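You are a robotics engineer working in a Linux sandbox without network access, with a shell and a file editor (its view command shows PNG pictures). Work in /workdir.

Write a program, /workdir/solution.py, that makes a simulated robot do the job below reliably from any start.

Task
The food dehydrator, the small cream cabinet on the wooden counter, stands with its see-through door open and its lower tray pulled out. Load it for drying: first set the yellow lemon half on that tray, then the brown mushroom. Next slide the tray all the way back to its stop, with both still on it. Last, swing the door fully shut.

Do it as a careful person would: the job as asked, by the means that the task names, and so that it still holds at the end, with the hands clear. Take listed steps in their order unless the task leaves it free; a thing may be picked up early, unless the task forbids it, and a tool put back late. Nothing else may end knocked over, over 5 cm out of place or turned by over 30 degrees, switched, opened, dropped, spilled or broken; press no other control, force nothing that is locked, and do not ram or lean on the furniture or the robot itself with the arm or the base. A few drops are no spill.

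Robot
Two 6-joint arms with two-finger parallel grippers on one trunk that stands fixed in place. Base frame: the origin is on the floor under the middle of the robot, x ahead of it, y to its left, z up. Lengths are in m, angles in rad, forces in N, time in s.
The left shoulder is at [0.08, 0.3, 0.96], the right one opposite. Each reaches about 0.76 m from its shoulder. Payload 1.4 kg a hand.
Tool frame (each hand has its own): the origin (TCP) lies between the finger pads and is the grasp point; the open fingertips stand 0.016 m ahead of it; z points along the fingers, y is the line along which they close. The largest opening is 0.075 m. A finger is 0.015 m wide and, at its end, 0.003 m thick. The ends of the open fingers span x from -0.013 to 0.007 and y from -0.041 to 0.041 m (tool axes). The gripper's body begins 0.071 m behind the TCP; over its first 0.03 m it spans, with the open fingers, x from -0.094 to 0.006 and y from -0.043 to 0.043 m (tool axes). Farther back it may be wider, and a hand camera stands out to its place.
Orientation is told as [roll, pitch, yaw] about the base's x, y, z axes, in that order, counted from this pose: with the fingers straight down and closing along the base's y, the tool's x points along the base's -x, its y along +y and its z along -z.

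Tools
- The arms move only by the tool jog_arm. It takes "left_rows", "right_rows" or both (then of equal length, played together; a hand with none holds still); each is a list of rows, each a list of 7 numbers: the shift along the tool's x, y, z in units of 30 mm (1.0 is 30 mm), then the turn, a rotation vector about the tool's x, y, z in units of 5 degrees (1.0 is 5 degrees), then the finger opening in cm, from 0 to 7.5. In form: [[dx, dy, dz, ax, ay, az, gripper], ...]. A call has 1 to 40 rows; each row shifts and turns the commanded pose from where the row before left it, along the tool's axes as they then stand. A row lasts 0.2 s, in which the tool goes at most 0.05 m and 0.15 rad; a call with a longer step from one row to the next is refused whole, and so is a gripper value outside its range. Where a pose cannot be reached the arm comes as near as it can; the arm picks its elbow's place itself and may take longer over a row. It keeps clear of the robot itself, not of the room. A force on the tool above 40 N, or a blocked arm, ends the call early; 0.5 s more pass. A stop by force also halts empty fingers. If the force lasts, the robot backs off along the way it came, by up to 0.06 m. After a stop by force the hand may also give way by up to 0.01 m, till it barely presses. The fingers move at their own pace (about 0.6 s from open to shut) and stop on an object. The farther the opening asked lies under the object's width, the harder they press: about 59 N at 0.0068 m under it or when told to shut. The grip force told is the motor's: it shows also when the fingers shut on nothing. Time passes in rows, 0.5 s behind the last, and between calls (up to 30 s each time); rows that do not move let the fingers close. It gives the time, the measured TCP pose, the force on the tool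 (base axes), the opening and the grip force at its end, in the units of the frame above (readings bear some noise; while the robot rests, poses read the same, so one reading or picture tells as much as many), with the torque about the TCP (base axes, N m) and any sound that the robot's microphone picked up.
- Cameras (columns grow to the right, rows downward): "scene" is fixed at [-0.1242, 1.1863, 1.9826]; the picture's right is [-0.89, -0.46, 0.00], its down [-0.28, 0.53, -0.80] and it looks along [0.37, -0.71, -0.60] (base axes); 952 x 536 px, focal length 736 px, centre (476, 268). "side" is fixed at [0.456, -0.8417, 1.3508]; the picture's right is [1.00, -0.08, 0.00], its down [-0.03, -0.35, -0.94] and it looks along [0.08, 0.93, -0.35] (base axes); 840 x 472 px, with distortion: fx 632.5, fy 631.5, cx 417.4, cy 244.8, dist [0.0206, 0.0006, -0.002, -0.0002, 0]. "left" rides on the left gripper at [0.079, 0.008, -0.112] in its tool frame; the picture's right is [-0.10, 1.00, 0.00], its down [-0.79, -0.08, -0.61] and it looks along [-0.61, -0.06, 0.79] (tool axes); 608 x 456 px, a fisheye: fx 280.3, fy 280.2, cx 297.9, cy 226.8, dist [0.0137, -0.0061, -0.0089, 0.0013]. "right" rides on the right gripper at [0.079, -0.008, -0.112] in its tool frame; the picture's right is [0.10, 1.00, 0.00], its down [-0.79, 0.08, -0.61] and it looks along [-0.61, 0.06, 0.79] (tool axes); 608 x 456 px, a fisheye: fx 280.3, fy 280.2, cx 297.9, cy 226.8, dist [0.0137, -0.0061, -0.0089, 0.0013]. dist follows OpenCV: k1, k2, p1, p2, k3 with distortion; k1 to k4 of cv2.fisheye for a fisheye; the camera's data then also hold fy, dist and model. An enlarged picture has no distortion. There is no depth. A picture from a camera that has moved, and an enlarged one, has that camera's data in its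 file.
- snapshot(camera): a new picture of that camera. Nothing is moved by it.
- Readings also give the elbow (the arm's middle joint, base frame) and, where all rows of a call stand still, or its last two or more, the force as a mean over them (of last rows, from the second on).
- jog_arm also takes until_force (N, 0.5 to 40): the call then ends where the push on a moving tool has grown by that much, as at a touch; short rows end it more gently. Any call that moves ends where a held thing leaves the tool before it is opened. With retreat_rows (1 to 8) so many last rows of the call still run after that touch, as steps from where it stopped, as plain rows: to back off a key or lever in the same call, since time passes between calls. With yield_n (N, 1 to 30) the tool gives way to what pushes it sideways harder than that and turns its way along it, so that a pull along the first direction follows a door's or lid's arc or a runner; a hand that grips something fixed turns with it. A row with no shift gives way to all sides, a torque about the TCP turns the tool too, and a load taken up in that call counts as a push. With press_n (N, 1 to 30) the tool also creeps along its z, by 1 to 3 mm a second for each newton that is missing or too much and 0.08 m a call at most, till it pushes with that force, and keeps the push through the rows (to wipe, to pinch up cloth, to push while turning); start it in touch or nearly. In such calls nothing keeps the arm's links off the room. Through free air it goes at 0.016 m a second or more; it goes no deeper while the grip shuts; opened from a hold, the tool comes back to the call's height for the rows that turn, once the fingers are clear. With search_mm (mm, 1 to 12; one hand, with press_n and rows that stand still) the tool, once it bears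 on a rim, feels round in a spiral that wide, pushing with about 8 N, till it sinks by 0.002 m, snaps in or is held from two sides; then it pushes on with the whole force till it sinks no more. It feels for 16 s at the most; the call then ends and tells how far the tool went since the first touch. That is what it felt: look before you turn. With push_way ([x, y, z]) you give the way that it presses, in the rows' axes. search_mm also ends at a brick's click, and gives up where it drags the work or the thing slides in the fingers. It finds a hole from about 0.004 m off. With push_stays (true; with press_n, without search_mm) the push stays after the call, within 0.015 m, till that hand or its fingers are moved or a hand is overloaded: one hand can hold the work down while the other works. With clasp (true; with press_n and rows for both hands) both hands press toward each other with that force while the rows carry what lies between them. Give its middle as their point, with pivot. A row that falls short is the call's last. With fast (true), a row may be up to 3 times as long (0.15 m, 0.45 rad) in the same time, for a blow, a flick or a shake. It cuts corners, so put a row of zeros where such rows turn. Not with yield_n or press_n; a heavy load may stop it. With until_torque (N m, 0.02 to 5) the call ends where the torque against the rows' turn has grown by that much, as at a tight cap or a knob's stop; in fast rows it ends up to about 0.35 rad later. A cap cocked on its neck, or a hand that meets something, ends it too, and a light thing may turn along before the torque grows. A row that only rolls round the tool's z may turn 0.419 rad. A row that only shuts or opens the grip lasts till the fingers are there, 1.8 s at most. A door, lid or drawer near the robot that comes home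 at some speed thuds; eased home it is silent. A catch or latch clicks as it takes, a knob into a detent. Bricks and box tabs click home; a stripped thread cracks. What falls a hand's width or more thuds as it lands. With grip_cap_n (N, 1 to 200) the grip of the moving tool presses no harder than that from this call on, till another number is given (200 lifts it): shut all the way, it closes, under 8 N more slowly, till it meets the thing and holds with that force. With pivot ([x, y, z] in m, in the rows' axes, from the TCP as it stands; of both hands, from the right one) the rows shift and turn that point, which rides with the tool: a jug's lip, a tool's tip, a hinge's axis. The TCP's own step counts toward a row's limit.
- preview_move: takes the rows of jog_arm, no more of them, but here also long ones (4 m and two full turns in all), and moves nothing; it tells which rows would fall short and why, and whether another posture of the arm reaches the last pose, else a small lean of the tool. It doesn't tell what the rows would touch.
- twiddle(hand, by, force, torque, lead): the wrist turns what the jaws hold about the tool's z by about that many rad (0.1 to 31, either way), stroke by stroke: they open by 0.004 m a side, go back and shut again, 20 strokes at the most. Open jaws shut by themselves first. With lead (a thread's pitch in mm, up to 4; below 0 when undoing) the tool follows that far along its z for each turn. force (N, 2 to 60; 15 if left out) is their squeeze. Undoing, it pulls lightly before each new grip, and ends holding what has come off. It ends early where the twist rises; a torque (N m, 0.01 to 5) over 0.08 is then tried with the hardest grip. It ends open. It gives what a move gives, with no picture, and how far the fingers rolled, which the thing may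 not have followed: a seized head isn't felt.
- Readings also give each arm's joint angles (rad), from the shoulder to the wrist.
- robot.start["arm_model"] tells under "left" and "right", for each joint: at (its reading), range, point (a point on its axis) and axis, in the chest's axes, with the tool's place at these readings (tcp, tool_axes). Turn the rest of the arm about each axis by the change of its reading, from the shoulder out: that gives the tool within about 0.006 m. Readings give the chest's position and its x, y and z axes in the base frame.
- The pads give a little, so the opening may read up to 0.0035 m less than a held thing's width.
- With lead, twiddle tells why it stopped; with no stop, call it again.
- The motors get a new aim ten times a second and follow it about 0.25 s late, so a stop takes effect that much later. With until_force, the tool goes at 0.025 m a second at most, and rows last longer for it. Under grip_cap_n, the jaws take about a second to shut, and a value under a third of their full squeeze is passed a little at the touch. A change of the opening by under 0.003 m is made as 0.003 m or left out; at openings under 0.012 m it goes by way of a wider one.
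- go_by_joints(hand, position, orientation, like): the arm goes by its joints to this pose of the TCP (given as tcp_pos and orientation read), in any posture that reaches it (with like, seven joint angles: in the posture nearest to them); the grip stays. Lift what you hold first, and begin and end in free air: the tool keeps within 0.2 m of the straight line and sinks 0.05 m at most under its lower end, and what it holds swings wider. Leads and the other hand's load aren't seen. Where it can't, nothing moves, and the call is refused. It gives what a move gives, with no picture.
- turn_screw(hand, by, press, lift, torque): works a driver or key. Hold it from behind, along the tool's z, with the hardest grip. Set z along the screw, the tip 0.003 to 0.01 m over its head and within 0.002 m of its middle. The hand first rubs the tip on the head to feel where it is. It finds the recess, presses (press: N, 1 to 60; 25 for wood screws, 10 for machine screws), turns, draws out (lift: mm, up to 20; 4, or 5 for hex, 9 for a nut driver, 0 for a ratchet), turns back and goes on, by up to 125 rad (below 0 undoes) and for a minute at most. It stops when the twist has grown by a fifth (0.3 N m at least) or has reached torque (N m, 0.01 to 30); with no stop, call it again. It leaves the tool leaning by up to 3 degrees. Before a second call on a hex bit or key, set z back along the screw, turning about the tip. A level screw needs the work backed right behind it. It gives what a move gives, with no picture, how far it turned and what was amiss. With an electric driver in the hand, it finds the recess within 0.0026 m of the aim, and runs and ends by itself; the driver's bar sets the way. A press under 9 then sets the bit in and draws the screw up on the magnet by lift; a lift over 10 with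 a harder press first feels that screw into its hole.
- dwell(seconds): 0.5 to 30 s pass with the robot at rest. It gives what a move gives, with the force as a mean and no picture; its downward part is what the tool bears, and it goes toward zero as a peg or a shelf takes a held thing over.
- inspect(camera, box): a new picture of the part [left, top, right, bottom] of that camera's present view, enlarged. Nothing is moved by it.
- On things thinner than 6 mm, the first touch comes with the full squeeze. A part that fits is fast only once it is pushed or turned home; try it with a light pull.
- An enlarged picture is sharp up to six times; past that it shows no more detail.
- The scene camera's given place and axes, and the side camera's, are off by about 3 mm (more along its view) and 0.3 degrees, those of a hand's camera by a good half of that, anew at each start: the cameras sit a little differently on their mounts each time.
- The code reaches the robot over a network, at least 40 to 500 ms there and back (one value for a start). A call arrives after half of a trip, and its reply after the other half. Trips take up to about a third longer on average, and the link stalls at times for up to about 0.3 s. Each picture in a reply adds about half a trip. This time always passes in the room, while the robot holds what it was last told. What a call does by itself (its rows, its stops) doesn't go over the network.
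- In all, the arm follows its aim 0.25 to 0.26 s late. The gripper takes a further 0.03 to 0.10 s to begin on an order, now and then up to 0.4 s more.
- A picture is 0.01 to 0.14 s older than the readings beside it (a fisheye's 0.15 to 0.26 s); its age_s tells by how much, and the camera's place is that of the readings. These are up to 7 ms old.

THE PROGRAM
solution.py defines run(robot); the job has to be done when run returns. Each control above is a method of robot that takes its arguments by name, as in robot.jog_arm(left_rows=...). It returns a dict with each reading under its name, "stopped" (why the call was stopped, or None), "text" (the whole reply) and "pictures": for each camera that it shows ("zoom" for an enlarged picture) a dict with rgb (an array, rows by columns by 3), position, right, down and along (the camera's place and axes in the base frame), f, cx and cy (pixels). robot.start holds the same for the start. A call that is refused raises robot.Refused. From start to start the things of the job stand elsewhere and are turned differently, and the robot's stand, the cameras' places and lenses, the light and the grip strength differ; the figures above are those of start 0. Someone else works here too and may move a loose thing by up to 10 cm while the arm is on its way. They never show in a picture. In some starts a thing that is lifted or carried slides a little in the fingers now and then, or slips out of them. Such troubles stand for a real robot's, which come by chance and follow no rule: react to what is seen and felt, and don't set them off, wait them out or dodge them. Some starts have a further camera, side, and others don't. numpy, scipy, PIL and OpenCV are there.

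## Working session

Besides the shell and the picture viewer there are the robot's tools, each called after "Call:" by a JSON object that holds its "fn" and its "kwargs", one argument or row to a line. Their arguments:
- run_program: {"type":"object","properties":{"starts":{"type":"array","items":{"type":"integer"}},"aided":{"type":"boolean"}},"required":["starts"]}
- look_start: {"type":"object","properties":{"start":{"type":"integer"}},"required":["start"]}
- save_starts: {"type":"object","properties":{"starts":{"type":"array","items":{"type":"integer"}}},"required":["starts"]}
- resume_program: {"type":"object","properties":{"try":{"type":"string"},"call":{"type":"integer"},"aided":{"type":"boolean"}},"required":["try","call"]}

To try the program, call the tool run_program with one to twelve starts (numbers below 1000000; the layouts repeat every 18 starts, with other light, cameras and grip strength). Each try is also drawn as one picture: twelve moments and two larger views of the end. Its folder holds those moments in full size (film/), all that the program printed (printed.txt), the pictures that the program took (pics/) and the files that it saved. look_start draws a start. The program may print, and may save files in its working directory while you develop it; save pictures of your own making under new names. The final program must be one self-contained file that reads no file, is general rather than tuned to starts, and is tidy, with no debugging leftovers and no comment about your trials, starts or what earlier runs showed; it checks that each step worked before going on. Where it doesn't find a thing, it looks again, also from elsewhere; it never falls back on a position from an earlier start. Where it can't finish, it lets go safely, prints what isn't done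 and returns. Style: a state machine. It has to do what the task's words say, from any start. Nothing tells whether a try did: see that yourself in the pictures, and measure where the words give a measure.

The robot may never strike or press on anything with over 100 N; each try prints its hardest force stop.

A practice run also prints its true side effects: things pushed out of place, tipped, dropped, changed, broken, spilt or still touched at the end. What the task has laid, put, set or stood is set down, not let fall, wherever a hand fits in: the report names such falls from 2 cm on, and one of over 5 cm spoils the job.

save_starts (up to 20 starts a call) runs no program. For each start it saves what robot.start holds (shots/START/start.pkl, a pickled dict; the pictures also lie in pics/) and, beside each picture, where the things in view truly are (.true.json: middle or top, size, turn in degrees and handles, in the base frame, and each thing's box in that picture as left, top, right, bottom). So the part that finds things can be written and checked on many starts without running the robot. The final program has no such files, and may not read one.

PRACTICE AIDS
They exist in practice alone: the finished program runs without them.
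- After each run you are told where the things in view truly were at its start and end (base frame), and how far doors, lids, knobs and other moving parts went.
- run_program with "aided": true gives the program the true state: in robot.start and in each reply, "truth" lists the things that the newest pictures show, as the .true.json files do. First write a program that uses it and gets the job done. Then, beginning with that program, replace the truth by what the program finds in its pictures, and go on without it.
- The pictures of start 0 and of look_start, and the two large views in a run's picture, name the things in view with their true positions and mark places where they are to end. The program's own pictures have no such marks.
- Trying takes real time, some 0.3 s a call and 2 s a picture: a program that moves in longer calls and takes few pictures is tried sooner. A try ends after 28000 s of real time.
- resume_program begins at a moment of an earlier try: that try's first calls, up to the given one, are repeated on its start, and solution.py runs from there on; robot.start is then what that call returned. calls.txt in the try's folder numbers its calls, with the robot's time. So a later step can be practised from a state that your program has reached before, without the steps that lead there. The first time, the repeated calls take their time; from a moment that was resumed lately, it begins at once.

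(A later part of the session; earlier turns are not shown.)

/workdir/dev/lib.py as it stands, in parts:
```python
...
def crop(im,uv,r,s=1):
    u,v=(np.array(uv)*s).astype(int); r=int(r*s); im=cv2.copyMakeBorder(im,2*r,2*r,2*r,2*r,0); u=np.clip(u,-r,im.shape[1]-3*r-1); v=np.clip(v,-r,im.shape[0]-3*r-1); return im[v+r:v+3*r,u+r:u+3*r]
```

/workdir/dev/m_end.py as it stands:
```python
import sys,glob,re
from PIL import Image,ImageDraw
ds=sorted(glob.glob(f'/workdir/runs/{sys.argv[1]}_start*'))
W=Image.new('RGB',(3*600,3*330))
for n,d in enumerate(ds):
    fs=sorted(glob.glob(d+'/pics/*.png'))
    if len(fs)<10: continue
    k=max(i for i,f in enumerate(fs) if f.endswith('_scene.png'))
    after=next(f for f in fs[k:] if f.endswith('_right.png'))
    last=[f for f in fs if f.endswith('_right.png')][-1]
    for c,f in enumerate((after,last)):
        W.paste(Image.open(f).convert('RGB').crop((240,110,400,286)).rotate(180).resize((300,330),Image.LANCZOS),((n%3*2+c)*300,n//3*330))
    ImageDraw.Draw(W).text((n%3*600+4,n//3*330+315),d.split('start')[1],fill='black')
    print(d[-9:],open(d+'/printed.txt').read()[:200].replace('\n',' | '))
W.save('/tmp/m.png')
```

Call:
{"fn": "run_program", "kwargs": {
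  "starts": [5044,5045,5046,5047,5048,5049,5050,5051,5052]
}}

```text
start 5044: the program ran to its end; ended at 348 s after 149 calls; force stops 0; side effects: none; picture: runs/070_start5044/film.png
truly, at the start (base frame, m): lemon half middle [0.58, -0.27, 0.915], turned -115.0 degrees; lower dehydrator tray mesh top [0.69, 0.03, 0.943], turned -90.0 degrees; mushroom middle [0.684, -0.286, 0.922], turned -48.0 degrees; lower dehydrator tray middle [0.687, 0.03, 0.943], slid to 0.16 (shut 0.0, open 0.17); dehydrator door middle [0.576, 0.211, 1.0], turned to 108.0 degrees (shut 0.0, open 110.0); tumble dryer start button middle [0.501, 0.415, 0.76], slid to -0.0 (shut 0.0, open 0.002); empty ginger ale can middle [0.6, -0.47, 0.944], turned -90.0 degrees; tumble dryer power button middle [0.501, 0.52, 0.76], slid to -0.0 (shut 0.0, open 0.002); empty lemonade can middle [0.61, -0.555, 0.944], turned -90.0 degrees; tumble dryer program dial middle [0.493, 0.675, 0.776], turned to 0.0 degrees (shut 0.0, open 315.0)
truly, at the end (base frame, m): lower dehydrator tray middle [0.847, 0.03, 0.943], slid to 0.0 (shut 0.0, open 0.17); dehydrator door middle [0.715, 0.025, 1.0], turned to 0.0 degrees (shut 0.0, open 110.0); dehydrator dial middle [0.709, -0.06, 1.13], turned to 0.0 degrees (shut 0.0, open 180.0); tumble dryer start button middle [0.501, 0.415, 0.76], slid to -0.0 (shut 0.0, open 0.002); empty ginger ale can middle [0.6, -0.47, 0.944], turned -90.0 degrees; tumble dryer power button middle [0.501, 0.52, 0.76], slid to -0.0 (shut 0.0, open 0.002); upper dehydrator tray middle [0.847, 0.03, 1.018], slid to 0.0 (shut 0.0, open 0.17); food dehydrator middle [0.85, 0.03, 1.03], turned -90.0 degrees
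truly, parts that move: lower dehydrator tray slides from 0 (shut) to 170 (open) mm: 160 at the start, -0 to 160 on the way, 0 at the end; dehydrator door turns from 0 (shut) to 110 (open) degrees: 108 at the start, -0 to 108 on the way, 0 at the end; tumble dryer start button slides from 0 (shut) to 2 (open) mm: -0 at the start, -0 to -0 on the way, -0 at the end; tumble dryer power button slides from 0 (shut) to 2 (open) mm: -0 at the start, -0 to -0 on the way, -0 at the end; tumble dryer program dial turns from 0 (shut) to 315 (open) degrees: 0 at the start, 0 to 0 on the way, 0 at the end; dehydrator dial turns from 0 (shut) to 180 (open) degrees: 0 at the start, 0 to 0 on the way, 0 at the end; upper dehydrator tray slides from 0 (shut) to 170 (open) mm: 0 at the start, 0 to 0 on the way, 0 at the end; clothes peg jaw turns from 0 (shut) to 14 (open) degrees: -0 at the start, -0 to -0 on the way, -0 at the end
the right arm: stopped in row 1 (right hand): the held thing left the tool; the commanded pose is now the measured one

start 5045: the program ran to its end; ended at 288 s after 112 calls; force stops 0; side effects: none; picture: runs/070_start5045/film.png
truly, at the start (base frame, m): lemon half middle [0.616, -0.079, 0.915], turned 55.0 degrees; lower dehydrator tray mesh top [0.69, 0.13, 0.943], turned -90.0 degrees; mushroom middle [0.568, -0.248, 0.922], turned 50.0 degrees; lower dehydrator tray middle [0.687, 0.13, 0.943], slid to 0.16 (shut 0.0, open 0.17); dehydrator door middle [0.576, 0.311, 1.0], turned to 108.0 degrees (shut 0.0, open 110.0); empty ginger ale can middle [0.6, -0.335, 0.944], turned -90.0 degrees; empty lemonade can middle [0.61, -0.42, 0.944], turned -90.0 degrees; tumble dryer start button middle [0.501, 0.515, 0.76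], slid to -0.0 (shut 0.0, open 0.002); rechargeable battery middle [0.68, -0.55, 0.907], turned -90.0 degrees; tumble dryer power button middle [0.501, 0.62, 0.76], slid to -0.0 (shut 0.0, open 0.002); rechargeable battery middle [0.692, -0.59, 0.907], turned -81.0 degrees; rechargeable battery middle [0.68, -0.63, 0.907], turned -72.0 degrees
truly, at the end (base frame, m): lower dehydrator tray middle [0.847, 0.13, 0.943], slid to 0.0 (shut 0.0, open 0.17); dehydrator door middle [0.715, 0.125, 1.0], turned to 0.0 degrees (shut 0.0, open 110.0); dehydrator dial middle [0.709, 0.04, 1.13], turned to 0.0 degrees (shut 0.0, open 180.0); tumble dryer start button middle [0.501, 0.515, 0.76], slid to -0.0 (shut 0.0, open 0.002); empty ginger ale can middle [0.6, -0.335, 0.944], turned -90.0 degrees; upper dehydrator tray middle [0.847, 0.13, 1.018], slid to 0.0 (shut 0.0, open 0.17); tumble dryer power button middle [0.501, 0.62, 0.76], slid to -0.0 (shut 0.0, open 0.002); food dehydrator middle [0.85, 0.13, 1.03], turned -90.0 degrees
truly, parts that move: lower dehydrator tray slides from 0 (shut) to 170 (open) mm: 160 at the start, -0 to 160 on the way, 0 at the end; dehydrator door turns from 0 (shut) to 110 (open) degrees: 108 at the start, 0 to 108 on the way, 0 at the end; tumble dryer start button slides from 0 (shut) to 2 (open) mm: -0 at the start, -0 to -0 on the way, -0 at the end; tumble dryer power button slides from 0 (shut) to 2 (open) mm: -0 at the start, -0 to -0 on the way, -0 at the end; dehydrator dial turns from 0 (shut) to 180 (open) degrees: 0 at the start, 0 to 0 on the way, 0 at the end; upper dehydrator tray slides from 0 (shut) to 170 (open) mm: 0 at the start, 0 to 0 on the way, 0 at the end; charger switch turns from -7 (shut) to 7 (open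) degrees: -7 at the start, -7 to -7 on the way, -7 at the end; left charger contact slides from 0 (shut) to 7 (open) mm: -0 at the start, -0 to -0 on the way, -0 at the end

start 5046: the program ran to its end; ended at 341 s after 133 calls; force stops 0; side effects: none; picture: runs/070_start5046/film.png
truly, at the start (base frame, m): lemon half middle [0.535, -0.222, 0.915], turned 136.0 degrees; lower dehydrator tray mesh top [0.64, 0.03, 0.943], turned -90.0 degrees; mushroom middle [0.597, -0.33, 0.922], turned 122.0 degrees; lower dehydrator tray middle [0.637, 0.03, 0.943], slid to 0.16 (shut 0.0, open 0.17); dehydrator door middle [0.526, 0.211, 1.0], turned to 108.0 degrees (shut 0.0, open 110.0); tumble dryer start button middle [0.451, 0.415, 0.76], slid to -0.0 (shut 0.0, open 0.002); empty ginger ale can middle [0.55, -0.477, 0.944], turned -90.0 degrees; tumble dryer power button middle [0.451, 0.52, 0.76], slid to -0.0 (shut 0.0, open 0.002); empty lemonade can middle [0.56, -0.562, 0.944], turned -90.0 degrees; tumble dryer program dial middle [0.443, 0.675, 0.776], turned to 0.0 degrees (shut 0.0, open 315.0); upper dehydrator tray middle [0.797, 0.03, 1.018], slid to 0.0 (shut 0.0, open 0.17); dehydrator dial middle [0.659, -0.06, 1.13], turned to 0.0 degrees (shut 0.0, open 180.0)
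truly, at the end (base frame, m): lower dehydrator tray middle [0.797, 0.03, 0.943], slid to 0.0 (shut 0.0, open 0.17); dehydrator door middle [0.665, 0.025, 1.0], turned to 0.0 degrees (shut 0.0, open 110.0); dehydrator dial middle [0.659, -0.06, 1.13], turned to 0.0 degrees (shut 0.0, open 180.0); tumble dryer start button middle [0.451, 0.415, 0.76], slid to -0.0 (shut 0.0, open 0.002); upper dehydrator tray middle [0.797, 0.03, 1.018], slid to 0.0 (shut 0.0, open 0.17); empty ginger ale can middle [0.55, -0.477, 0.944], turned -90.0 degrees; tumble dryer power button middle [0.451, 0.52, 0.76], slid to -0.0 (shut 0.0, open 0.002); food dehydrator middle [0.8, 0.03, 1.03], turned -90.0 degrees
truly, parts that move: lower dehydrator tray slides from 0 (shut) to 170 (open) mm: 160 at the start, -0 to 160 on the way, 0 at the end; dehydrator door turns from 0 (shut) to 110 (open) degrees: 108 at the start, 0 to 108 on the way, 0 at the end; tumble dryer start button slides from 0 (shut) to 2 (open) mm: -0 at the start, -0 to -0 on the way, -0 at the end; tumble dryer power button slides from 0 (shut) to 2 (open) mm: -0 at the start, -0 to -0 on the way, -0 at the end; tumble dryer program dial turns from 0 (shut) to 315 (open) degrees: 0 at the start, 0 to 0 on the way, 0 at the end; upper dehydrator tray slides from 0 (shut) to 170 (open) mm: 0 at the start, 0 to 0 on the way, 0 at the end; dehydrator dial turns from 0 (shut) to 180 (open) degrees: 0 at the start, 0 to 0 on the way, 0 at the end; charger switch turns from -7 (shut) to 7 (open) degrees: -7 at the start, -7 to -7 on the way, -7 at the end
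the right arm: stopped in row 7 (right hand): the held thing left the tool; the commanded pose is now the measured one

start 5047: the program ran to its end; ended at 363 s after 134 calls; force stops 0; side effects: none; picture: runs/070_start5047/film.png
truly, at the start (base frame, m): lemon half middle [0.628, -0.33, 0.915], turned 144.0 degrees; lower dehydrator tray mesh top [0.69, -0.07, 0.943], turned -90.0 degrees; mushroom middle [0.531, -0.491, 0.922], turned 59.0 degrees; lower dehydrator tray middle [0.687, -0.07, 0.943], slid to 0.16 (shut 0.0, open 0.17); dehydrator door middle [0.576, 0.111, 1.0], turned to 108.0 degrees (shut 0.0, open 110.0); tumble dryer start button middle [0.501, 0.315, 0.76], slid to -0.0 (shut 0.0, open 0.002); tumble dryer power button middle [0.501, 0.42, 0.76], slid to -0.0 (shut 0.0, open 0.002); tumble dryer program dial middle [0.493, 0.575, 0.776], turned to 0.0 degrees (shut 0.0, open 315.0); empty ginger ale can middle [0.6, -0.6, 0.944], turned -90.0 degrees; dehydrator dial middle [0.709, -0.16, 1.13], turned to 0.0 degrees (shut 0.0, open 180.0); empty lemonade can middle [0.61, -0.685, 0.944], turned -90.0 degrees
truly, at the end (base frame, m): lower dehydrator tray middle [0.847, -0.07, 0.943], slid to 0.0 (shut 0.0, open 0.17); dehydrator door middle [0.715, -0.075, 1.0], turned to 0.0 degrees (shut 0.0, open 110.0); dehydrator dial middle [0.709, -0.16, 1.13], turned to 0.0 degrees (shut 0.0, open 180.0); tumble dryer start button middle [0.501, 0.315, 0.76], slid to -0.0 (shut 0.0, open 0.002); upper dehydrator tray middle [0.847, -0.07, 1.018], slid to 0.0 (shut 0.0, open 0.17); food dehydrator middle [0.85, -0.07, 1.03], turned -90.0 degrees; tumble dryer power button middle [0.501, 0.42, 0.76], slid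 to -0.0 (shut 0.0, open 0.002); empty ginger ale can middle [0.6, -0.6, 0.944], turned -90.0 degrees
truly, parts that move: lower dehydrator tray slides from 0 (shut) to 170 (open) mm: 160 at the start, -0 to 160 on the way, 0 at the end; dehydrator door turns from 0 (shut) to 110 (open) degrees: 108 at the start, 0 to 108 on the way, 0 at the end; tumble dryer start button slides from 0 (shut) to 2 (open) mm: -0 at the start, -0 to -0 on the way, -0 at the end; tumble dryer power button slides from 0 (shut) to 2 (open) mm: -0 at the start, -0 to -0 on the way, -0 at the end; tumble dryer program dial turns from 0 (shut) to 315 (open) degrees: 0 at the start, 0 to 0 on the way, 0 at the end; dehydrator dial turns from 0 (shut) to 180 (open) degrees: 0 at the start, 0 to 0 on the way, 0 at the end; upper dehydrator tray slides from 0 (shut) to 170 (open) mm: 0 at the start, 0 to 0 on the way, 0 at the end; clothes peg jaw turns from 0 (shut) to 14 (open) degrees: -0 at the start, -0 to -0 on the way, -0 at the end

start 5048: the program ran to its end; ended at 339 s after 141 calls; force stops 0; side effects: none; picture: runs/070_start5048/film.png
truly, at the start (base frame, m): lemon half middle [0.58, -0.085, 0.915], turned -12.0 degrees; lower dehydrator tray mesh top [0.69, -0.02, 0.943], turned -90.0 degrees; mushroom middle [0.531, -0.296, 0.922], turned -106.0 degrees; lower dehydrator tray middle [0.687, -0.02, 0.943], slid to 0.16 (shut 0.0, open 0.17); dehydrator door middle [0.576, 0.161, 1.0], turned to 108.0 degrees (shut 0.0, open 110.0); tumble dryer start button middle [0.501, 0.365, 0.76], slid to -0.0 (shut 0.0, open 0.002); empty ginger ale can middle [0.545, -0.385, 0.944], turned -90.0 degrees; tumble dryer power button middle [0.501,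 0.47, 0.76], slid to -0.0 (shut 0.0, open 0.002); empty lemonade can middle [0.555, -0.47, 0.944], turned -90.0 degrees; tumble dryer program dial middle [0.493, 0.625, 0.776], turned to 0.0 degrees (shut 0.0, open 315.0); rechargeable battery middle [0.625, -0.6, 0.907], turned -90.0 degrees; rechargeable battery middle [0.637, -0.64, 0.907], turned -81.0 degrees; rechargeable battery middle [0.625, -0.68, 0.907], turned -72.0 degrees; dehydrator dial middle [0.709, -0.11, 1.13], turned to 0.0 degrees (shut 0.0, open 180.0)
truly, at the end (base frame, m): lower dehydrator tray middle [0.847, -0.02, 0.943], slid to 0.0 (shut 0.0, open 0.17); dehydrator door middle [0.714, -0.025, 1.0], turned to 0.0 degrees (shut 0.0, open 110.0); dehydrator dial middle [0.709, -0.11, 1.13], turned to 0.0 degrees (shut 0.0, open 180.0); empty ginger ale can middle [0.545, -0.385, 0.944], turned -90.0 degrees; empty lemonade can middle [0.555, -0.47, 0.944], turned -90.0 degrees; tumble dryer start button middle [0.501, 0.365, 0.76], slid to -0.0 (shut 0.0, open 0.002); upper dehydrator tray middle [0.847, -0.02, 1.018], slid to 0.0 (shut 0.0, open 0.17); tumble dryer power button middle [0.501, 0.47, 0.76], slid to -0.0 (shut 0.0, open 0.002); food dehydrator middle [0.85, -0.02, 1.03], turned -90.0 degrees
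truly, parts that move: lower dehydrator tray slides from 0 (shut) to 170 (open) mm: 160 at the start, -0 to 160 on the way, 0 at the end; dehydrator door turns from 0 (shut) to 110 (open) degrees: 108 at the start, 0 to 108 on the way, 0 at the end; tumble dryer start button slides from 0 (shut) to 2 (open) mm: -0 at the start, -0 to -0 on the way, -0 at the end; tumble dryer power button slides from 0 (shut) to 2 (open) mm: -0 at the start, -0 to -0 on the way, -0 at the end; tumble dryer program dial turns from 0 (shut) to 315 (open) degrees: 0 at the start, 0 to 0 on the way, 0 at the end; dehydrator dial turns from 0 (shut) to 180 (open) degrees: 0 at the start, 0 to 0 on the way, 0 at the end; upper dehydrator tray slides from 0 (shut) to 170 (open) mm: 0 at the start, 0 to 0 on the way, 0 at the end; clothes peg jaw turns from 0 (shut) to 14 (open) degrees: -0 at the start, -0 to -0 on the way, -0 at the end

start 5049: the program ran to its end; ended at 343 s after 141 calls; force stops 0; side effects: none; picture: runs/070_start5049/film.png
truly, at the start (base frame, m): lemon half middle [0.624, -0.323, 0.915], turned 114.0 degrees; lower dehydrator tray mesh top [0.64, 0.08, 0.943], turned -90.0 degrees; mushroom middle [0.478, -0.344, 0.922], turned 34.0 degrees; lower dehydrator tray middle [0.637, 0.08, 0.943], slid to 0.16 (shut 0.0, open 0.17); dehydrator door middle [0.526, 0.261, 1.0], turned to 108.0 degrees (shut 0.0, open 110.0); empty ginger ale can middle [0.55, -0.428, 0.944], turned -90.0 degrees; tumble dryer start button middle [0.451, 0.465, 0.76], slid to -0.0 (shut 0.0, open 0.002); empty lemonade can middle [0.56, -0.513, 0.944], turned -90.0 degrees; tumble dryer power button middle [0.451, 0.57, 0.76], slid to -0.0 (shut 0.0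, open 0.002)
truly, at the end (base frame, m): mushroom middle [0.738, 0.095, 0.966], turned 79.0 degrees; lower dehydrator tray middle [0.797, 0.08, 0.943], slid to 0.0 (shut 0.0, open 0.17); dehydrator door middle [0.665, 0.075, 1.0], turned to 0.0 degrees (shut 0.0, open 110.0); dehydrator dial middle [0.659, -0.01, 1.13], turned to 0.0 degrees (shut 0.0, open 180.0); tumble dryer start button middle [0.451, 0.465, 0.76], slid to -0.0 (shut 0.0, open 0.002); upper dehydrator tray middle [0.797, 0.08, 1.018], slid to 0.0 (shut 0.0, open 0.17); tumble dryer power button middle [0.451, 0.57, 0.76], slid to -0.0 (shut 0.0, open 0.002); empty ginger ale can middle [0.55, -0.428, 0.944], turned -90.0 degrees; food dehydrator middle [0.8, 0.08, 1.03], turned -90.0 degrees
truly, parts that move: lower dehydrator tray slides from 0 (shut) to 170 (open) mm: 160 at the start, -0 to 160 on the way, 0 at the end; dehydrator door turns from 0 (shut) to 110 (open) degrees: 108 at the start, 0 to 108 on the way, 0 at the end; tumble dryer start button slides from 0 (shut) to 2 (open) mm: -0 at the start, -0 to -0 on the way, -0 at the end; tumble dryer power button slides from 0 (shut) to 2 (open) mm: -0 at the start, -0 to -0 on the way, -0 at the end; dehydrator dial turns from 0 (shut) to 180 (open) degrees: 0 at the start, 0 to 0 on the way, 0 at the end; charger switch turns from -7 (shut) to 7 (open) degrees: -7 at the start, -7 to -7 on the way, -7 at the end; left charger contact slides from 0 (shut) to 7 (open) mm: -0 at the start, -0 to -0 on the way, -0 at the end; right charger contact slides from 0 (shut) to 7 (open) mm: -0 at the start, -0 to -0 on the way, -0 at the end
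the right arm: stopped in row 8 (right hand): the held thing left the tool; the commanded pose is now the measured one

start 5050: the program ran to its end; ended at 336 s after 140 calls; force stops 0; side effects: none; picture: runs/070_start5050/film.png
truly, at the start (base frame, m): lemon half middle [0.527, -0.264, 0.915], turned -121.0 degrees; lower dehydrator tray mesh top [0.64, 0.03, 0.943], turned -90.0 degrees; mushroom middle [0.629, -0.352, 0.922], turned 41.0 degrees; lower dehydrator tray middle [0.637, 0.03, 0.943], slid to 0.16 (shut 0.0, open 0.17); dehydrator door middle [0.526, 0.211, 1.0], turned to 108.0 degrees (shut 0.0, open 110.0); tumble dryer start button middle [0.451, 0.415, 0.76], slid to -0.0 (shut 0.0, open 0.002); empty ginger ale can middle [0.55, -0.454, 0.944], turned -90.0 degrees; tumble dryer power button middle [0.451, 0.52, 0.76], slid to -0.0 (shut 0.0, open 0.002); empty lemonade can middle [0.56, -0.539, 0.944], turned -90.0 degrees; tumble dryer program dial middle [0.443, 0.675, 0.776], turned to 0.0 degrees (shut 0.0, open 315.0); upper dehydrator tray middle [0.797, 0.03, 1.018], slid to 0.0 (shut 0.0, open 0.17); dehydrator dial middle [0.659, -0.06, 1.13], turned to 0.0 degrees (shut 0.0, open 180.0); rechargeable battery middle [0.63, -0.669, 0.907], turned -90.0 degrees
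truly, at the end (base frame, m): dehydrator door middle [0.665, 0.025, 1.0], turned to 0.0 degrees (shut 0.0, open 110.0); dehydrator dial middle [0.659, -0.06, 1.13], turned to 0.0 degrees (shut 0.0, open 180.0); tumble dryer start button middle [0.451, 0.415, 0.76], slid to -0.0 (shut 0.0, open 0.002); empty ginger ale can middle [0.55, -0.454, 0.944], turned -90.0 degrees; tumble dryer power button middle [0.451, 0.52, 0.76], slid to -0.0 (shut 0.0, open 0.002); food dehydrator middle [0.8, 0.03, 1.03], turned -90.0 degrees
truly, parts that move: lower dehydrator tray slides from 0 (shut) to 170 (open) mm: 160 at the start, -0 to 160 on the way, 0 at the end; dehydrator door turns from 0 (shut) to 110 (open) degrees: 108 at the start, 0 to 108 on the way, 0 at the end; tumble dryer start button slides from 0 (shut) to 2 (open) mm: -0 at the start, -0 to -0 on the way, -0 at the end; tumble dryer power button slides from 0 (shut) to 2 (open) mm: -0 at the start, -0 to -0 on the way, -0 at the end; tumble dryer program dial turns from 0 (shut) to 315 (open) degrees: 0 at the start, 0 to 0 on the way, 0 at the end; upper dehydrator tray slides from 0 (shut) to 170 (open) mm: 0 at the start, 0 to 0 on the way, 0 at the end; dehydrator dial turns from 0 (shut) to 180 (open) degrees: 0 at the start, 0 to 0 on the way, 0 at the end; left charger contact slides from 0 (shut) to 7 (open) mm: -0 at the start, -0 to -0 on the way, -0 at the end
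the right arm: stopped in row 36 (right hand): the held thing left the tool; the commanded pose is now the measured one

start 5051: the program ran to its end; ended at 488 s after 203 calls; force stops 0; side effects: none; picture: runs/070_start5051/film.png
truly, at the start (base frame, m): lemon half middle [0.5, -0.08, 0.915], turned 65.0 degrees; lower dehydrator tray mesh top [0.64, -0.02, 0.943], turned -90.0 degrees; mushroom middle [0.587, -0.176, 0.922], turned 76.0 degrees; lower dehydrator tray middle [0.637, -0.02, 0.943], slid to 0.16 (shut 0.0, open 0.17); dehydrator door middle [0.526, 0.161, 1.0], turned to 108.0 degrees (shut 0.0, open 110.0); tumble dryer start button middle [0.451, 0.365, 0.76], slid to -0.0 (shut 0.0, open 0.002); empty ginger ale can middle [0.55, -0.279, 0.944], turned -90.0 degrees; empty lemonade can middle [0.56, -0.364, 0.944], turned -90.0 degrees; tumble dryer power button middle [0.451, 0.47, 0.76], slid to -0.0 (shut 0.0, open 0.002); rechargeable battery middle [0.63, -0.494, 0.907], turned -90.0 degrees; rechargeable battery middle [0.642, -0.534, 0.907], turned -81.0 degrees; tumble dryer program dial middle [0.443, 0.625, 0.776], turned to 0.0 degrees (shut 0.0, open 315.0); rechargeable battery middle [0.63, -0.574, 0.907], turned -72.0 degrees; rechargeable battery middle [0.642, -0.614, 0.907], turned -63.0 degrees; dehydrator dial middle [0.659, -0.11, 1.13], turned to 0.0 degrees (shut 0.0, open 180.0); empty tonic can middle [0.54, -0.694, 0.944], turned 0.0 degrees
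truly, at the end (base frame, m): lower dehydrator tray middle [0.797, -0.02, 0.943], slid to 0.0 (shut 0.0, open 0.17); dehydrator door middle [0.665, -0.025, 1.0], turned to 0.0 degrees (shut 0.0, open 110.0); empty ginger ale can middle [0.55, -0.279, 0.944], turned -90.0 degrees; dehydrator dial middle [0.659, -0.11, 1.13], turned to 0.0 degrees (shut 0.0, open 180.0); empty lemonade can middle [0.56, -0.364, 0.944], turned -90.0 degrees; tumble dryer start button middle [0.451, 0.365, 0.76], slid to -0.0 (shut 0.0, open 0.002); tumble dryer power button middle [0.451, 0.47, 0.76], slid to -0.0 (shut 0.0, open 0.002); upper dehydrator tray middle [0.797, -0.02, 1.018], slid to 0.0 (shut 0.0, open 0.17); food dehydrator middle [0.8, -0.02, 1.03], turned -90.0 degrees
truly, parts that move: lower dehydrator tray slides from 0 (shut) to 170 (open) mm: 160 at the start, -0 to 160 on the way, 0 at the end; dehydrator door turns from 0 (shut) to 110 (open) degrees: 108 at the start, -0 to 108 on the way, 0 at the end; tumble dryer start button slides from 0 (shut) to 2 (open) mm: -0 at the start, -0 to -0 on the way, -0 at the end; tumble dryer power button slides from 0 (shut) to 2 (open) mm: -0 at the start, -0 to -0 on the way, -0 at the end; tumble dryer program dial turns from 0 (shut) to 315 (open) degrees: 0 at the start, 0 to 0 on the way, 0 at the end; dehydrator dial turns from 0 (shut) to 180 (open) degrees: 0 at the start, 0 to 0 on the way, 0 at the end; upper dehydrator tray slides from 0 (shut) to 170 (open) mm: 0 at the start, 0 to 0 on the way, 0 at the end; clothes peg jaw turns from 0 (shut) to 14 (open) degrees: -0 at the start, -0 to -0 on the way, -0 at the end

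start 5052: the program ran to its end; ended at 441 s after 189 calls; force stops 0; side effects: none; picture: runs/070_start5052/film.png
truly, at the start (base frame, m): lemon half middle [0.553, -0.293, 0.915], turned -136.0 degrees; lower dehydrator tray mesh top [0.69, 0.03, 0.943], turned -90.0 degrees; mushroom middle [0.683, -0.318, 0.922], turned 95.0 degrees; lower dehydrator tray middle [0.687, 0.03, 0.943], slid to 0.16 (shut 0.0, open 0.17); dehydrator door middle [0.576, 0.211, 1.0], turned to 108.0 degrees (shut 0.0, open 110.0); tumble dryer start button middle [0.501, 0.415, 0.76], slid to -0.0 (shut 0.0, open 0.002); empty ginger ale can middle [0.6, -0.49, 0.944], turned -90.0 degrees; tumble dryer power button middle [0.501, 0.52, 0.76], slid to -0.0 (shut 0.0, open 0.002); empty lemonade can middle [0.61, -0.575, 0.944], turned -90.0 degrees; tumble dryer program dial middle [0.493, 0.675, 0.776], turned to 0.0 degrees (shut 0.0, open 315.0)
truly, at the end (base frame, m): lower dehydrator tray middle [0.847, 0.03, 0.943], slid to 0.0 (shut 0.0, open 0.17); dehydrator door middle [0.715, 0.025, 1.0], turned to 0.0 degrees (shut 0.0, open 110.0); dehydrator dial middle [0.709, -0.06, 1.13], turned to 0.0 degrees (shut 0.0, open 180.0); tumble dryer start button middle [0.501, 0.415, 0.76], slid to -0.0 (shut 0.0, open 0.002); upper dehydrator tray middle [0.847, 0.03, 1.018], slid to 0.0 (shut 0.0, open 0.17); tumble dryer power button middle [0.501, 0.52, 0.76], slid to -0.0 (shut 0.0, open 0.002); food dehydrator middle [0.85, 0.03, 1.03], turned -90.0 degrees; empty ginger ale can middle [0.6, -0.49, 0.944], turned -90.0 degrees
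truly, parts that move: lower dehydrator tray slides from 0 (shut) to 170 (open) mm: 160 at the start, -0 to 160 on the way, 0 at the end; dehydrator door turns from 0 (shut) to 110 (open) degrees: 108 at the start, -0 to 108 on the way, 0 at the end; tumble dryer start button slides from 0 (shut) to 2 (open) mm: -0 at the start, -0 to -0 on the way, -0 at the end; tumble dryer power button slides from 0 (shut) to 2 (open) mm: -0 at the start, -0 to -0 on the way, -0 at the end; tumble dryer program dial turns from 0 (shut) to 315 (open) degrees: 0 at the start, 0 to 0 on the way, 0 at the end; dehydrator dial turns from 0 (shut) to 180 (open) degrees: 0 at the start, 0 to 0 on the way, 0 at the end; charger switch turns from -7 (shut) to 7 (open) degrees: -7 at the start, -7 to -7 on the way, -7 at the end; clothes peg jaw turns from 0 (shut) to 14 (open) degrees: -0 at the start, -0 to -0 on the way, -0 at the end
the right arm: stopped in row 6 (right hand): the held thing left the tool; the commanded pose is now the measured one
the right arm: stopped in row 16 (right hand): the held thing left the tool; the commanded pose is now the measured one
the right arm: stopped in row 9 (right hand): the held thing left the tool; the commanded pose is now the measured one
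```

```bash
cd /workdir/dev; cmp ../solution.py solution_v7_clean.py && echo same; python3 m_end.py 070
```

```text
same
start5044 the right arm: stopped in row 1 (right hand): the held thing left the tool; the commanded pose is now the measured one | 
start5045 
start5046 the right arm: stopped in row 7 (right hand): the held thing left the tool; the commanded pose is now the measured one | 
start5047 
start5048 
start5049 the right arm: stopped in row 8 (right hand): the held thing left the tool; the commanded pose is now the measured one | 
start5050 the right arm: stopped in row 36 (right hand): the held thing left the tool; the commanded pose is now the measured one | 
start5051 
start5052 the right arm: stopped in row 6 (right hand): the held thing left the tool; the commanded pose is now the measured one | the right arm: stopped in row 16 (right hand): the held thing left the tool; the 
```

View /tmp/m.png

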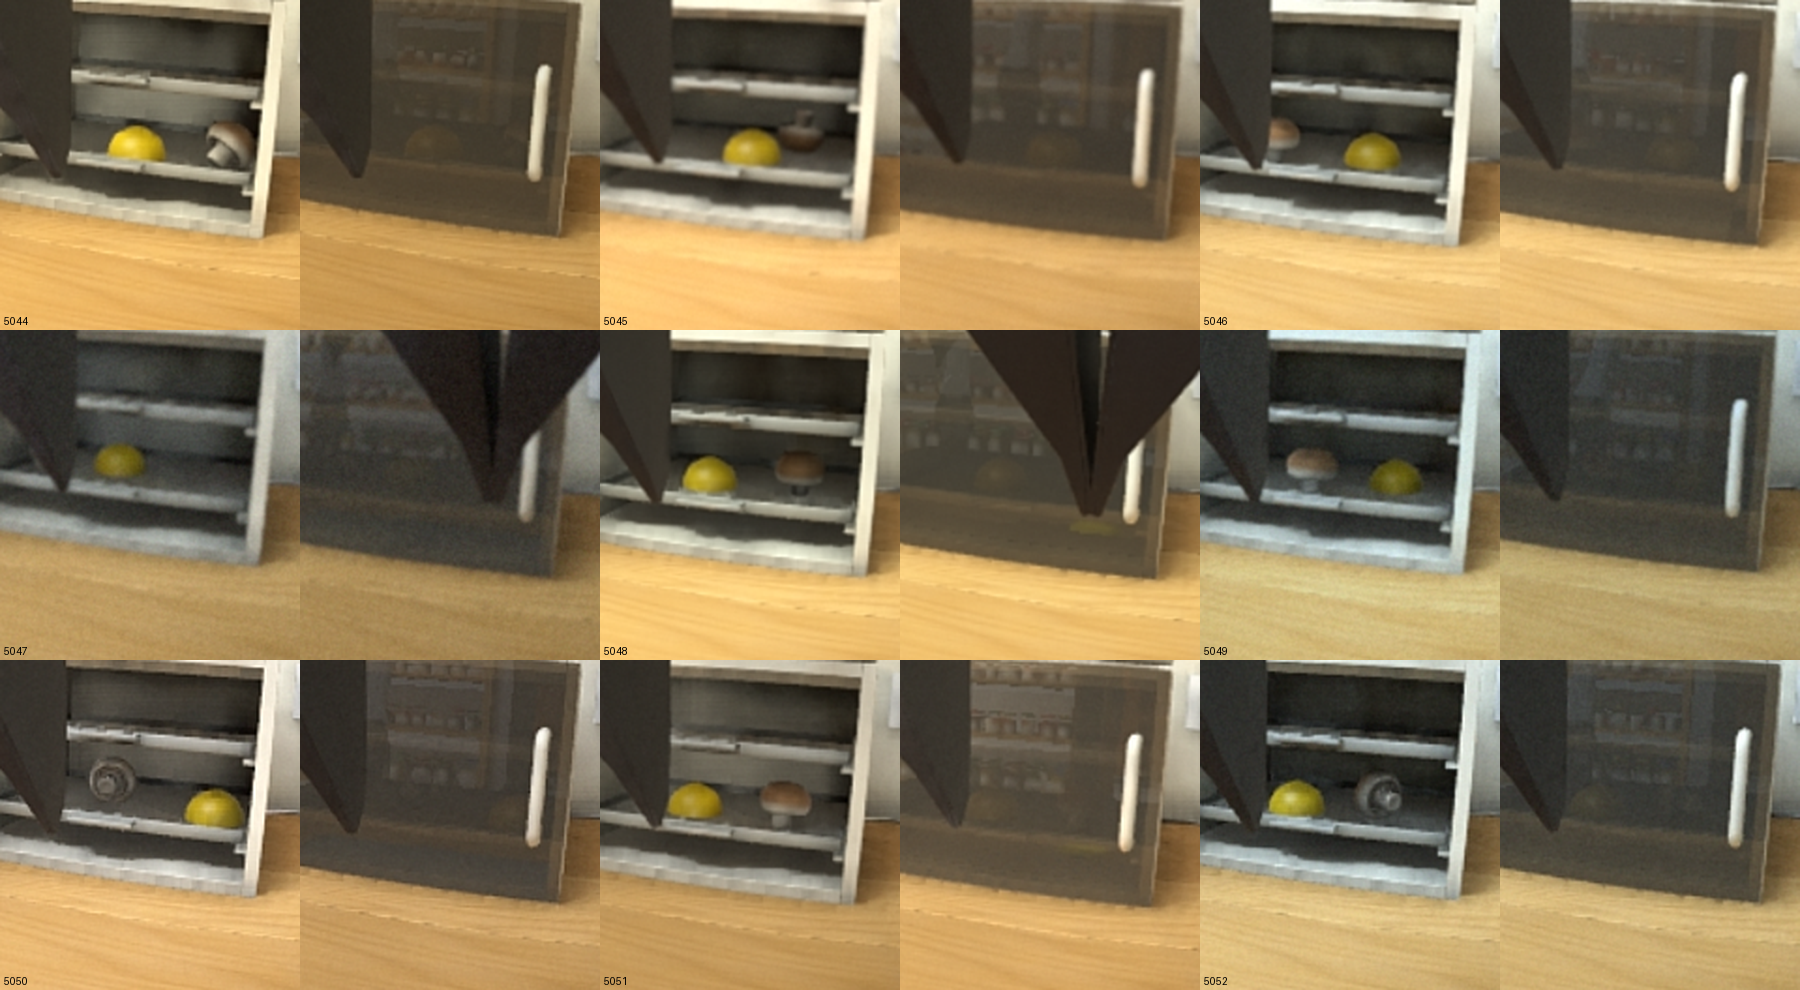

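```bash
cd /workdir/dev; ls ../runs/070_start5047/pics/*.png | xargs -n1 basename | tr '\n' ' '; python3 - <<'EOF'
import glob
from PIL import Image,ImageDraw
fs=sorted(glob.glob('/workdir/runs/070_start5047/pics/*.png'))
ks=[i for i,f in enumerate(fs) if f.endswith('_scene.png')]
sel=fs[ks[1]-4:ks[-1]+8]
sel=[f for f in sel if not f.endswith('_scene.png')][:20]
W=Image.new('RGB',(5*380,4*285))
for n,f in enumerate(sel):
    im=Image.open(f).convert('RGB')
    if f.endswith('_right.png') or f.endswith('_left.png'): im=im.rotate(180)
    im.thumbnail((380,285)); W.paste(im,(n%5*380,n//5*285)); ImageDraw.Draw(W).text((n%5*380+3,n//5*285+3),f.split('/')[-1],fill='red')
W.save('/tmp/m.png')
EOF
```

```text
000_left.png 000_right.png 000_scene.png 000_side.png 001_scene.png 002_side.png 003_zoom.png 004_zoom.png 007_right.png 008_zoom.png 009_zoom.png 013_right.png 020_right.png 026_right.png 029_right.png 038_right.png 039_zoom.png 040_zoom.png 044_right.png 051_right.png 061_right.png 065_right.png 075_right.png 076_zoom.png 077_zoom.png 081_right.png 100_scene.png 101_side.png 102_zoom.png 103_zoom.png 104_right.png 105_zoom.png 106_zoom.png 109_scene.png 110_side.png 111_zoom.png 112_zoom.png 113_right.png 114_zoom.png 115_zoom.png 118_scene.png 119_side.png 120_zoom.png 121_zoom.png 122_right.png 123_zoom.png 124_zoom.png 127_scene.png 128_side.png 129_zoom.png 130_zoom.png 131_right.png 132_zoom.png 133_zoom.png 137_left.png 142_left.png 143_right.png 144_zoom.png 145_zoom.png 149_right.png 161_left.png 162_right.png 163_zoom.png 164_zoom.png 
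```

View /tmp/m.png

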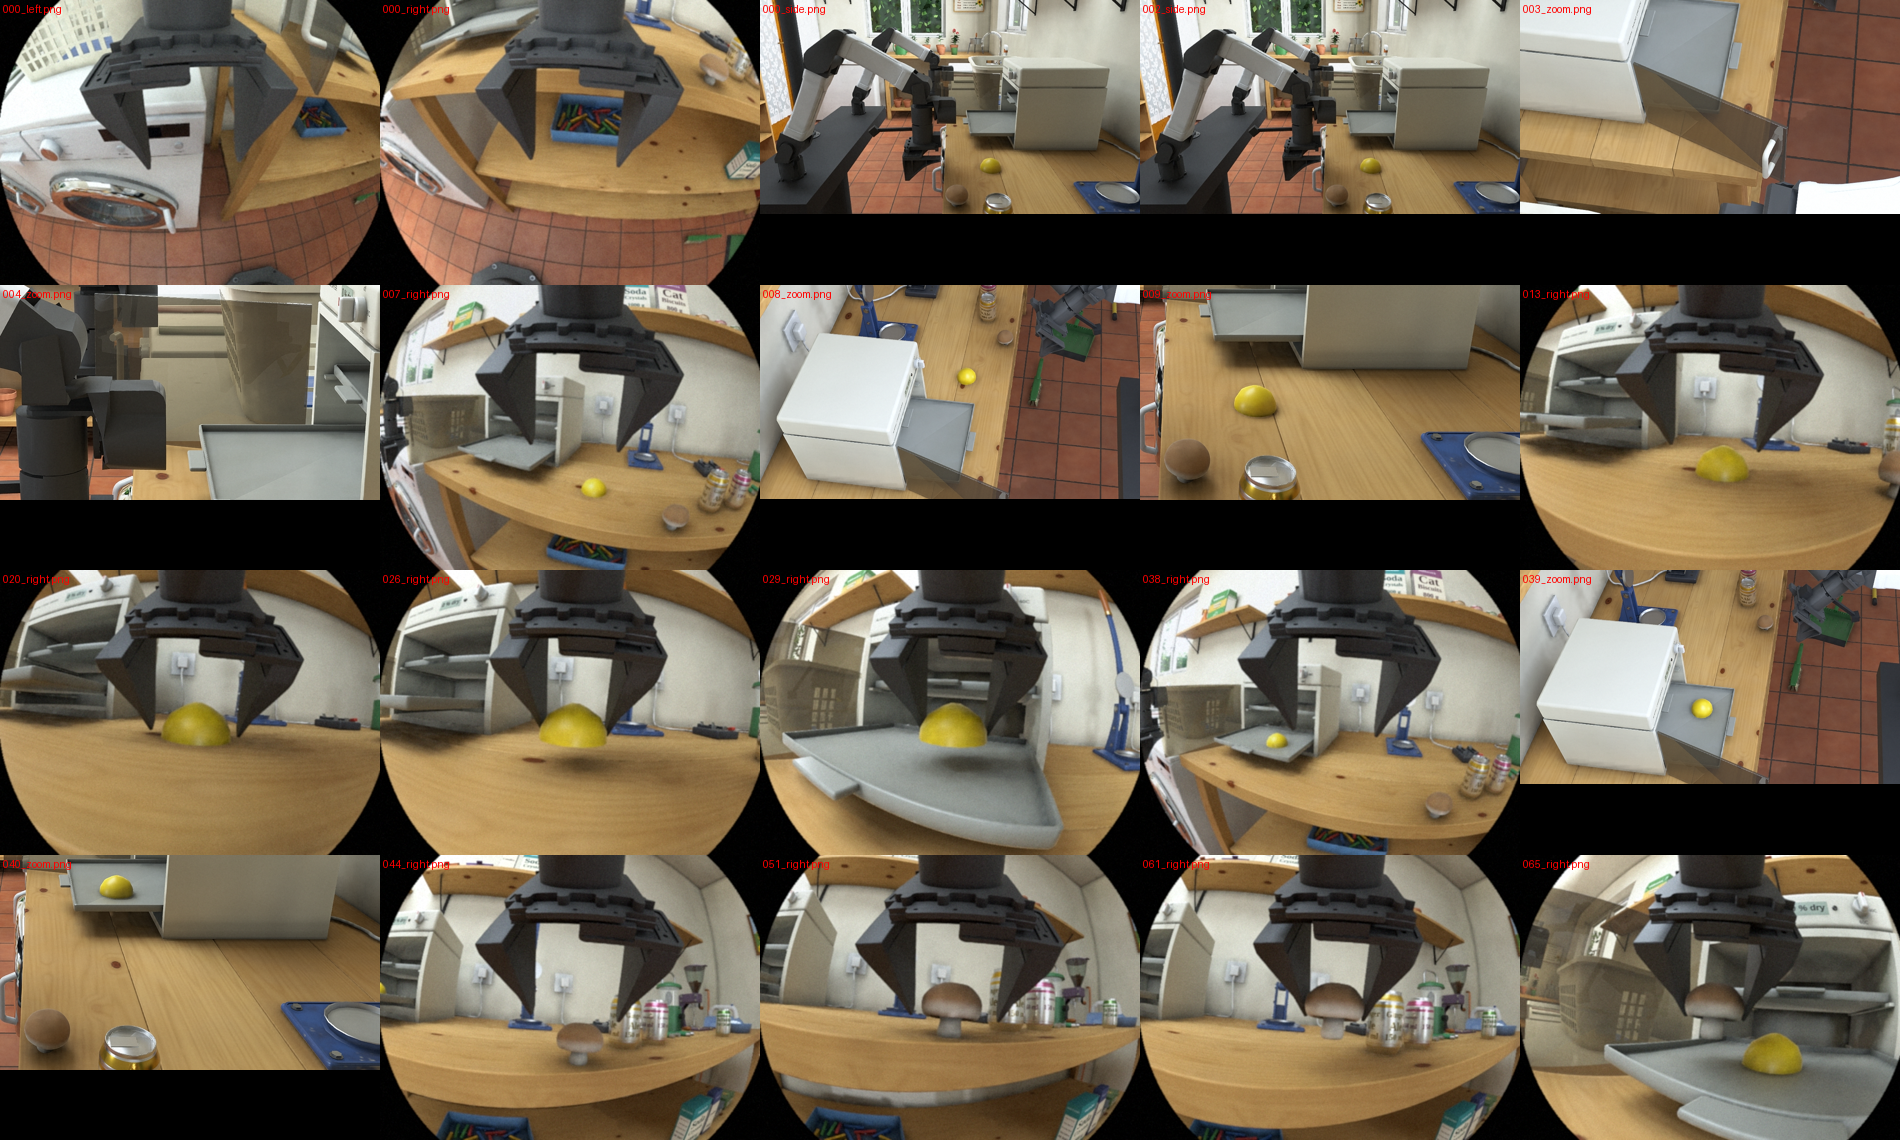

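```bash
cd /workdir/dev; python3 - <<'EOF'
from PIL import Image,ImageDraw
d='/workdir/runs/070_start5047/pics/'
sel=['076_zoom','081_right','104_right','122_right','131_right','137_left','103_zoom','105_zoom']
W=Image.new('RGB',(4*450,2*400))
for n,f in enumerate(sel):
    im=Image.open(d+f+'.png').convert('RGB')
    if 'zoom' not in f: im=im.rotate(180).crop((130,120,430,386)).resize((450,400),Image.LANCZOS)
    im.thumbnail((450,400)); W.paste(im,(n%4*450,n//4*400)); ImageDraw.Draw(W).text((n%4*450+3,n//4*400+3),f,fill='red')
W.save('/tmp/m.png')
EOF
```

```text
(no output)
```

View /tmp/m.png

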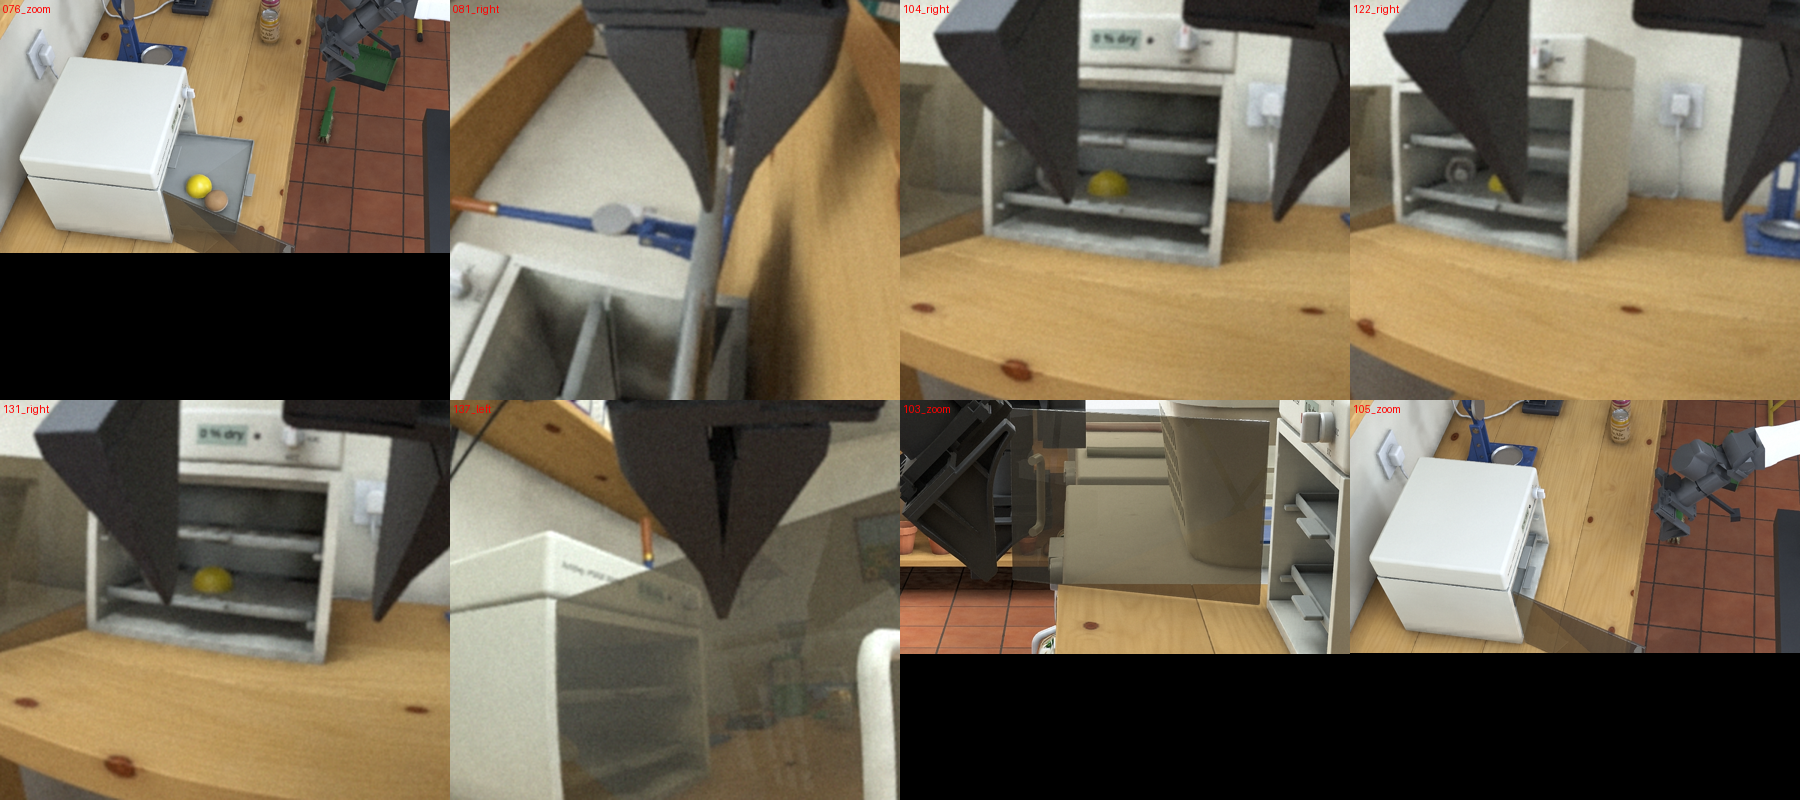

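```bash
cd /workdir/dev; cat > m_pre.py <<'EOF'
import sys,glob
from PIL import Image,ImageDraw
ds=sorted(glob.glob(f'/workdir/runs/{sys.argv[1]}_start*'))
W=Image.new('RGB',(5*380,2*300))
for n,d in enumerate(ds):
    fs=sorted(glob.glob(d+'/pics/*.png'))
    num=lambda f:int(f.split('/')[-1].split('_')[0])
    # the push = first long gap without pictures that ends in a scene picture
    k=next(i for i in range(6,len(fs)) if fs[i].endswith('_scene.png') and num(fs[i])-num(fs[i-1])>12)
    f=fs[k-2]
    im=Image.open(f).convert('RGB'); w,h=im.size
    im=im.crop((0,0,w//2,int(h*0.6))); im=im.resize((380,int(380*im.size[1]/im.size[0])))
    W.paste(im,(n%5*380,n//5*300)); ImageDraw.Draw(W).text((n%5*380+3,n//5*300+280),d[-4:]+' '+f[-12:],fill='red')
W.save('/tmp/m.png')
EOF
python3 m_pre.py 070; diff <(sed -n '/def push_tray/,/def swing_door/p' src_v5/80_job.py) <(sed -n '/def push_tray/,/def swing_door/p' src/80_job.py); diff src_v5/50_control.py src/50_control.py; for s in 44 45 46 47 48 49 50 51 52; do grep -c "" ../runs/070_start50$s/calls.txt; done | tr '\n' ' '
```

```text
10,18c10,19
<         arm.follow([shifted(home, min(0.008 - travel, -0.008) * inward)], EASE)
<         for depth in [*np.arange(0.02 - travel, -0.03, 0.06), -0.008]:
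<             arm.follow([shifted(home, depth * inward)], GLIDE)
<             if abs(arm.pose()[0][2] - home[0][2]) > 0.008:
<                 print("the fingertips have slipped off the tray's rim")
<                 break
<         else:
<             depth = arm.press(home, inward, 0.002 + 0.001 * self.tray_presses)
<             self.tray_presses += abs(depth) < 0.012
---
>         try:
>             arm.follow([shifted(home, min(0.008 - travel, -0.008) * inward)], EASE)
>             for depth in [*np.arange(0.02 - travel, -0.03, 0.06), -0.008]:
>                 arm.follow([shifted(home, depth * inward)], GLIDE)
>                 if abs(arm.pose()[0][2] - home[0][2]) > 0.008:
>                     raise Blocked("the fingertips have slipped off the tray's rim")
>             self.tray_presses += abs(arm.press(home, inward, 0.002 + 0.001 * self.tray_presses)) < 0.012
>         except Blocked as trouble:
>             print(trouble)
>         depth = (arm.pose()[0] - home[0]) @ inward
8c8,9
< LEAST_SQUEEZE = 1.0                 # a grip of so many newtons carries the food
---
> OVERRUN = 0.014                     # a push that gets this far past where it should end has met nothing
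> LEAST_SQUEEZE = 1.4                 # a grip of so many newtons carries the food
97c98,100
<                 self.aim = self.reading()
---
>                 wanted, self.aim = self.aim, self.reading()
>                 if np.linalg.norm(wanted[0] - self.aim[0]) > 0.02:
>                     return "a pose on its way is out of reach"
150c153
<             if held_back or reached > 0.014 or force > 30:
---
>             if held_back or reached > OVERRUN or force > 30:
158c161
<     def open_to(self, opening):
---
>     def open_to(self, opening, **limits):
160c163
<         self.jog([np.zeros(6)] * 2)
---
>         self.jog([np.zeros(6)] * 2, **limits)
165c168,169
<         The jaws go by whole millimetres from where they stand, and overshoot if told to stop between two of them.
---
>         Jaws that are held back from the opening asked snap on by a further step. So for soft food the nip is
>         less than their least step: they make that whole step, and so are past the opening asked when they stop.
167,168c171,172
<         near = kind.width + JAW_STEP
<         steps = [*np.arange(near, self.opening - JAW_STEP, JAW_STEP)[::-1]]
---
>         gape = kind.gape
>         steps = [*np.arange(gape + JAW_STEP, self.opening - JAW_STEP, JAW_STEP)[::-1]]
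170,172c174,177
<         for pinch in kind.pinch - 0.001 * np.arange(6):
<             self.open_to(near)
<             self.open_to(self.width - round(self.width - pinch, 3) + 0.0002)
---
>         for _ in range(7):
>             self.open_to(gape, grip_cap_n=kind.cap)
>             gape = self.width - 0.0008
>             self.open_to(self.width - kind.nip)
174a180
>             self.open_to(gape + JAW_STEP)
194c200
<         if share < 0.55:
---
>         if share < GOOD_FIT:
149 112 133 134 141 141 140 203 189 
```

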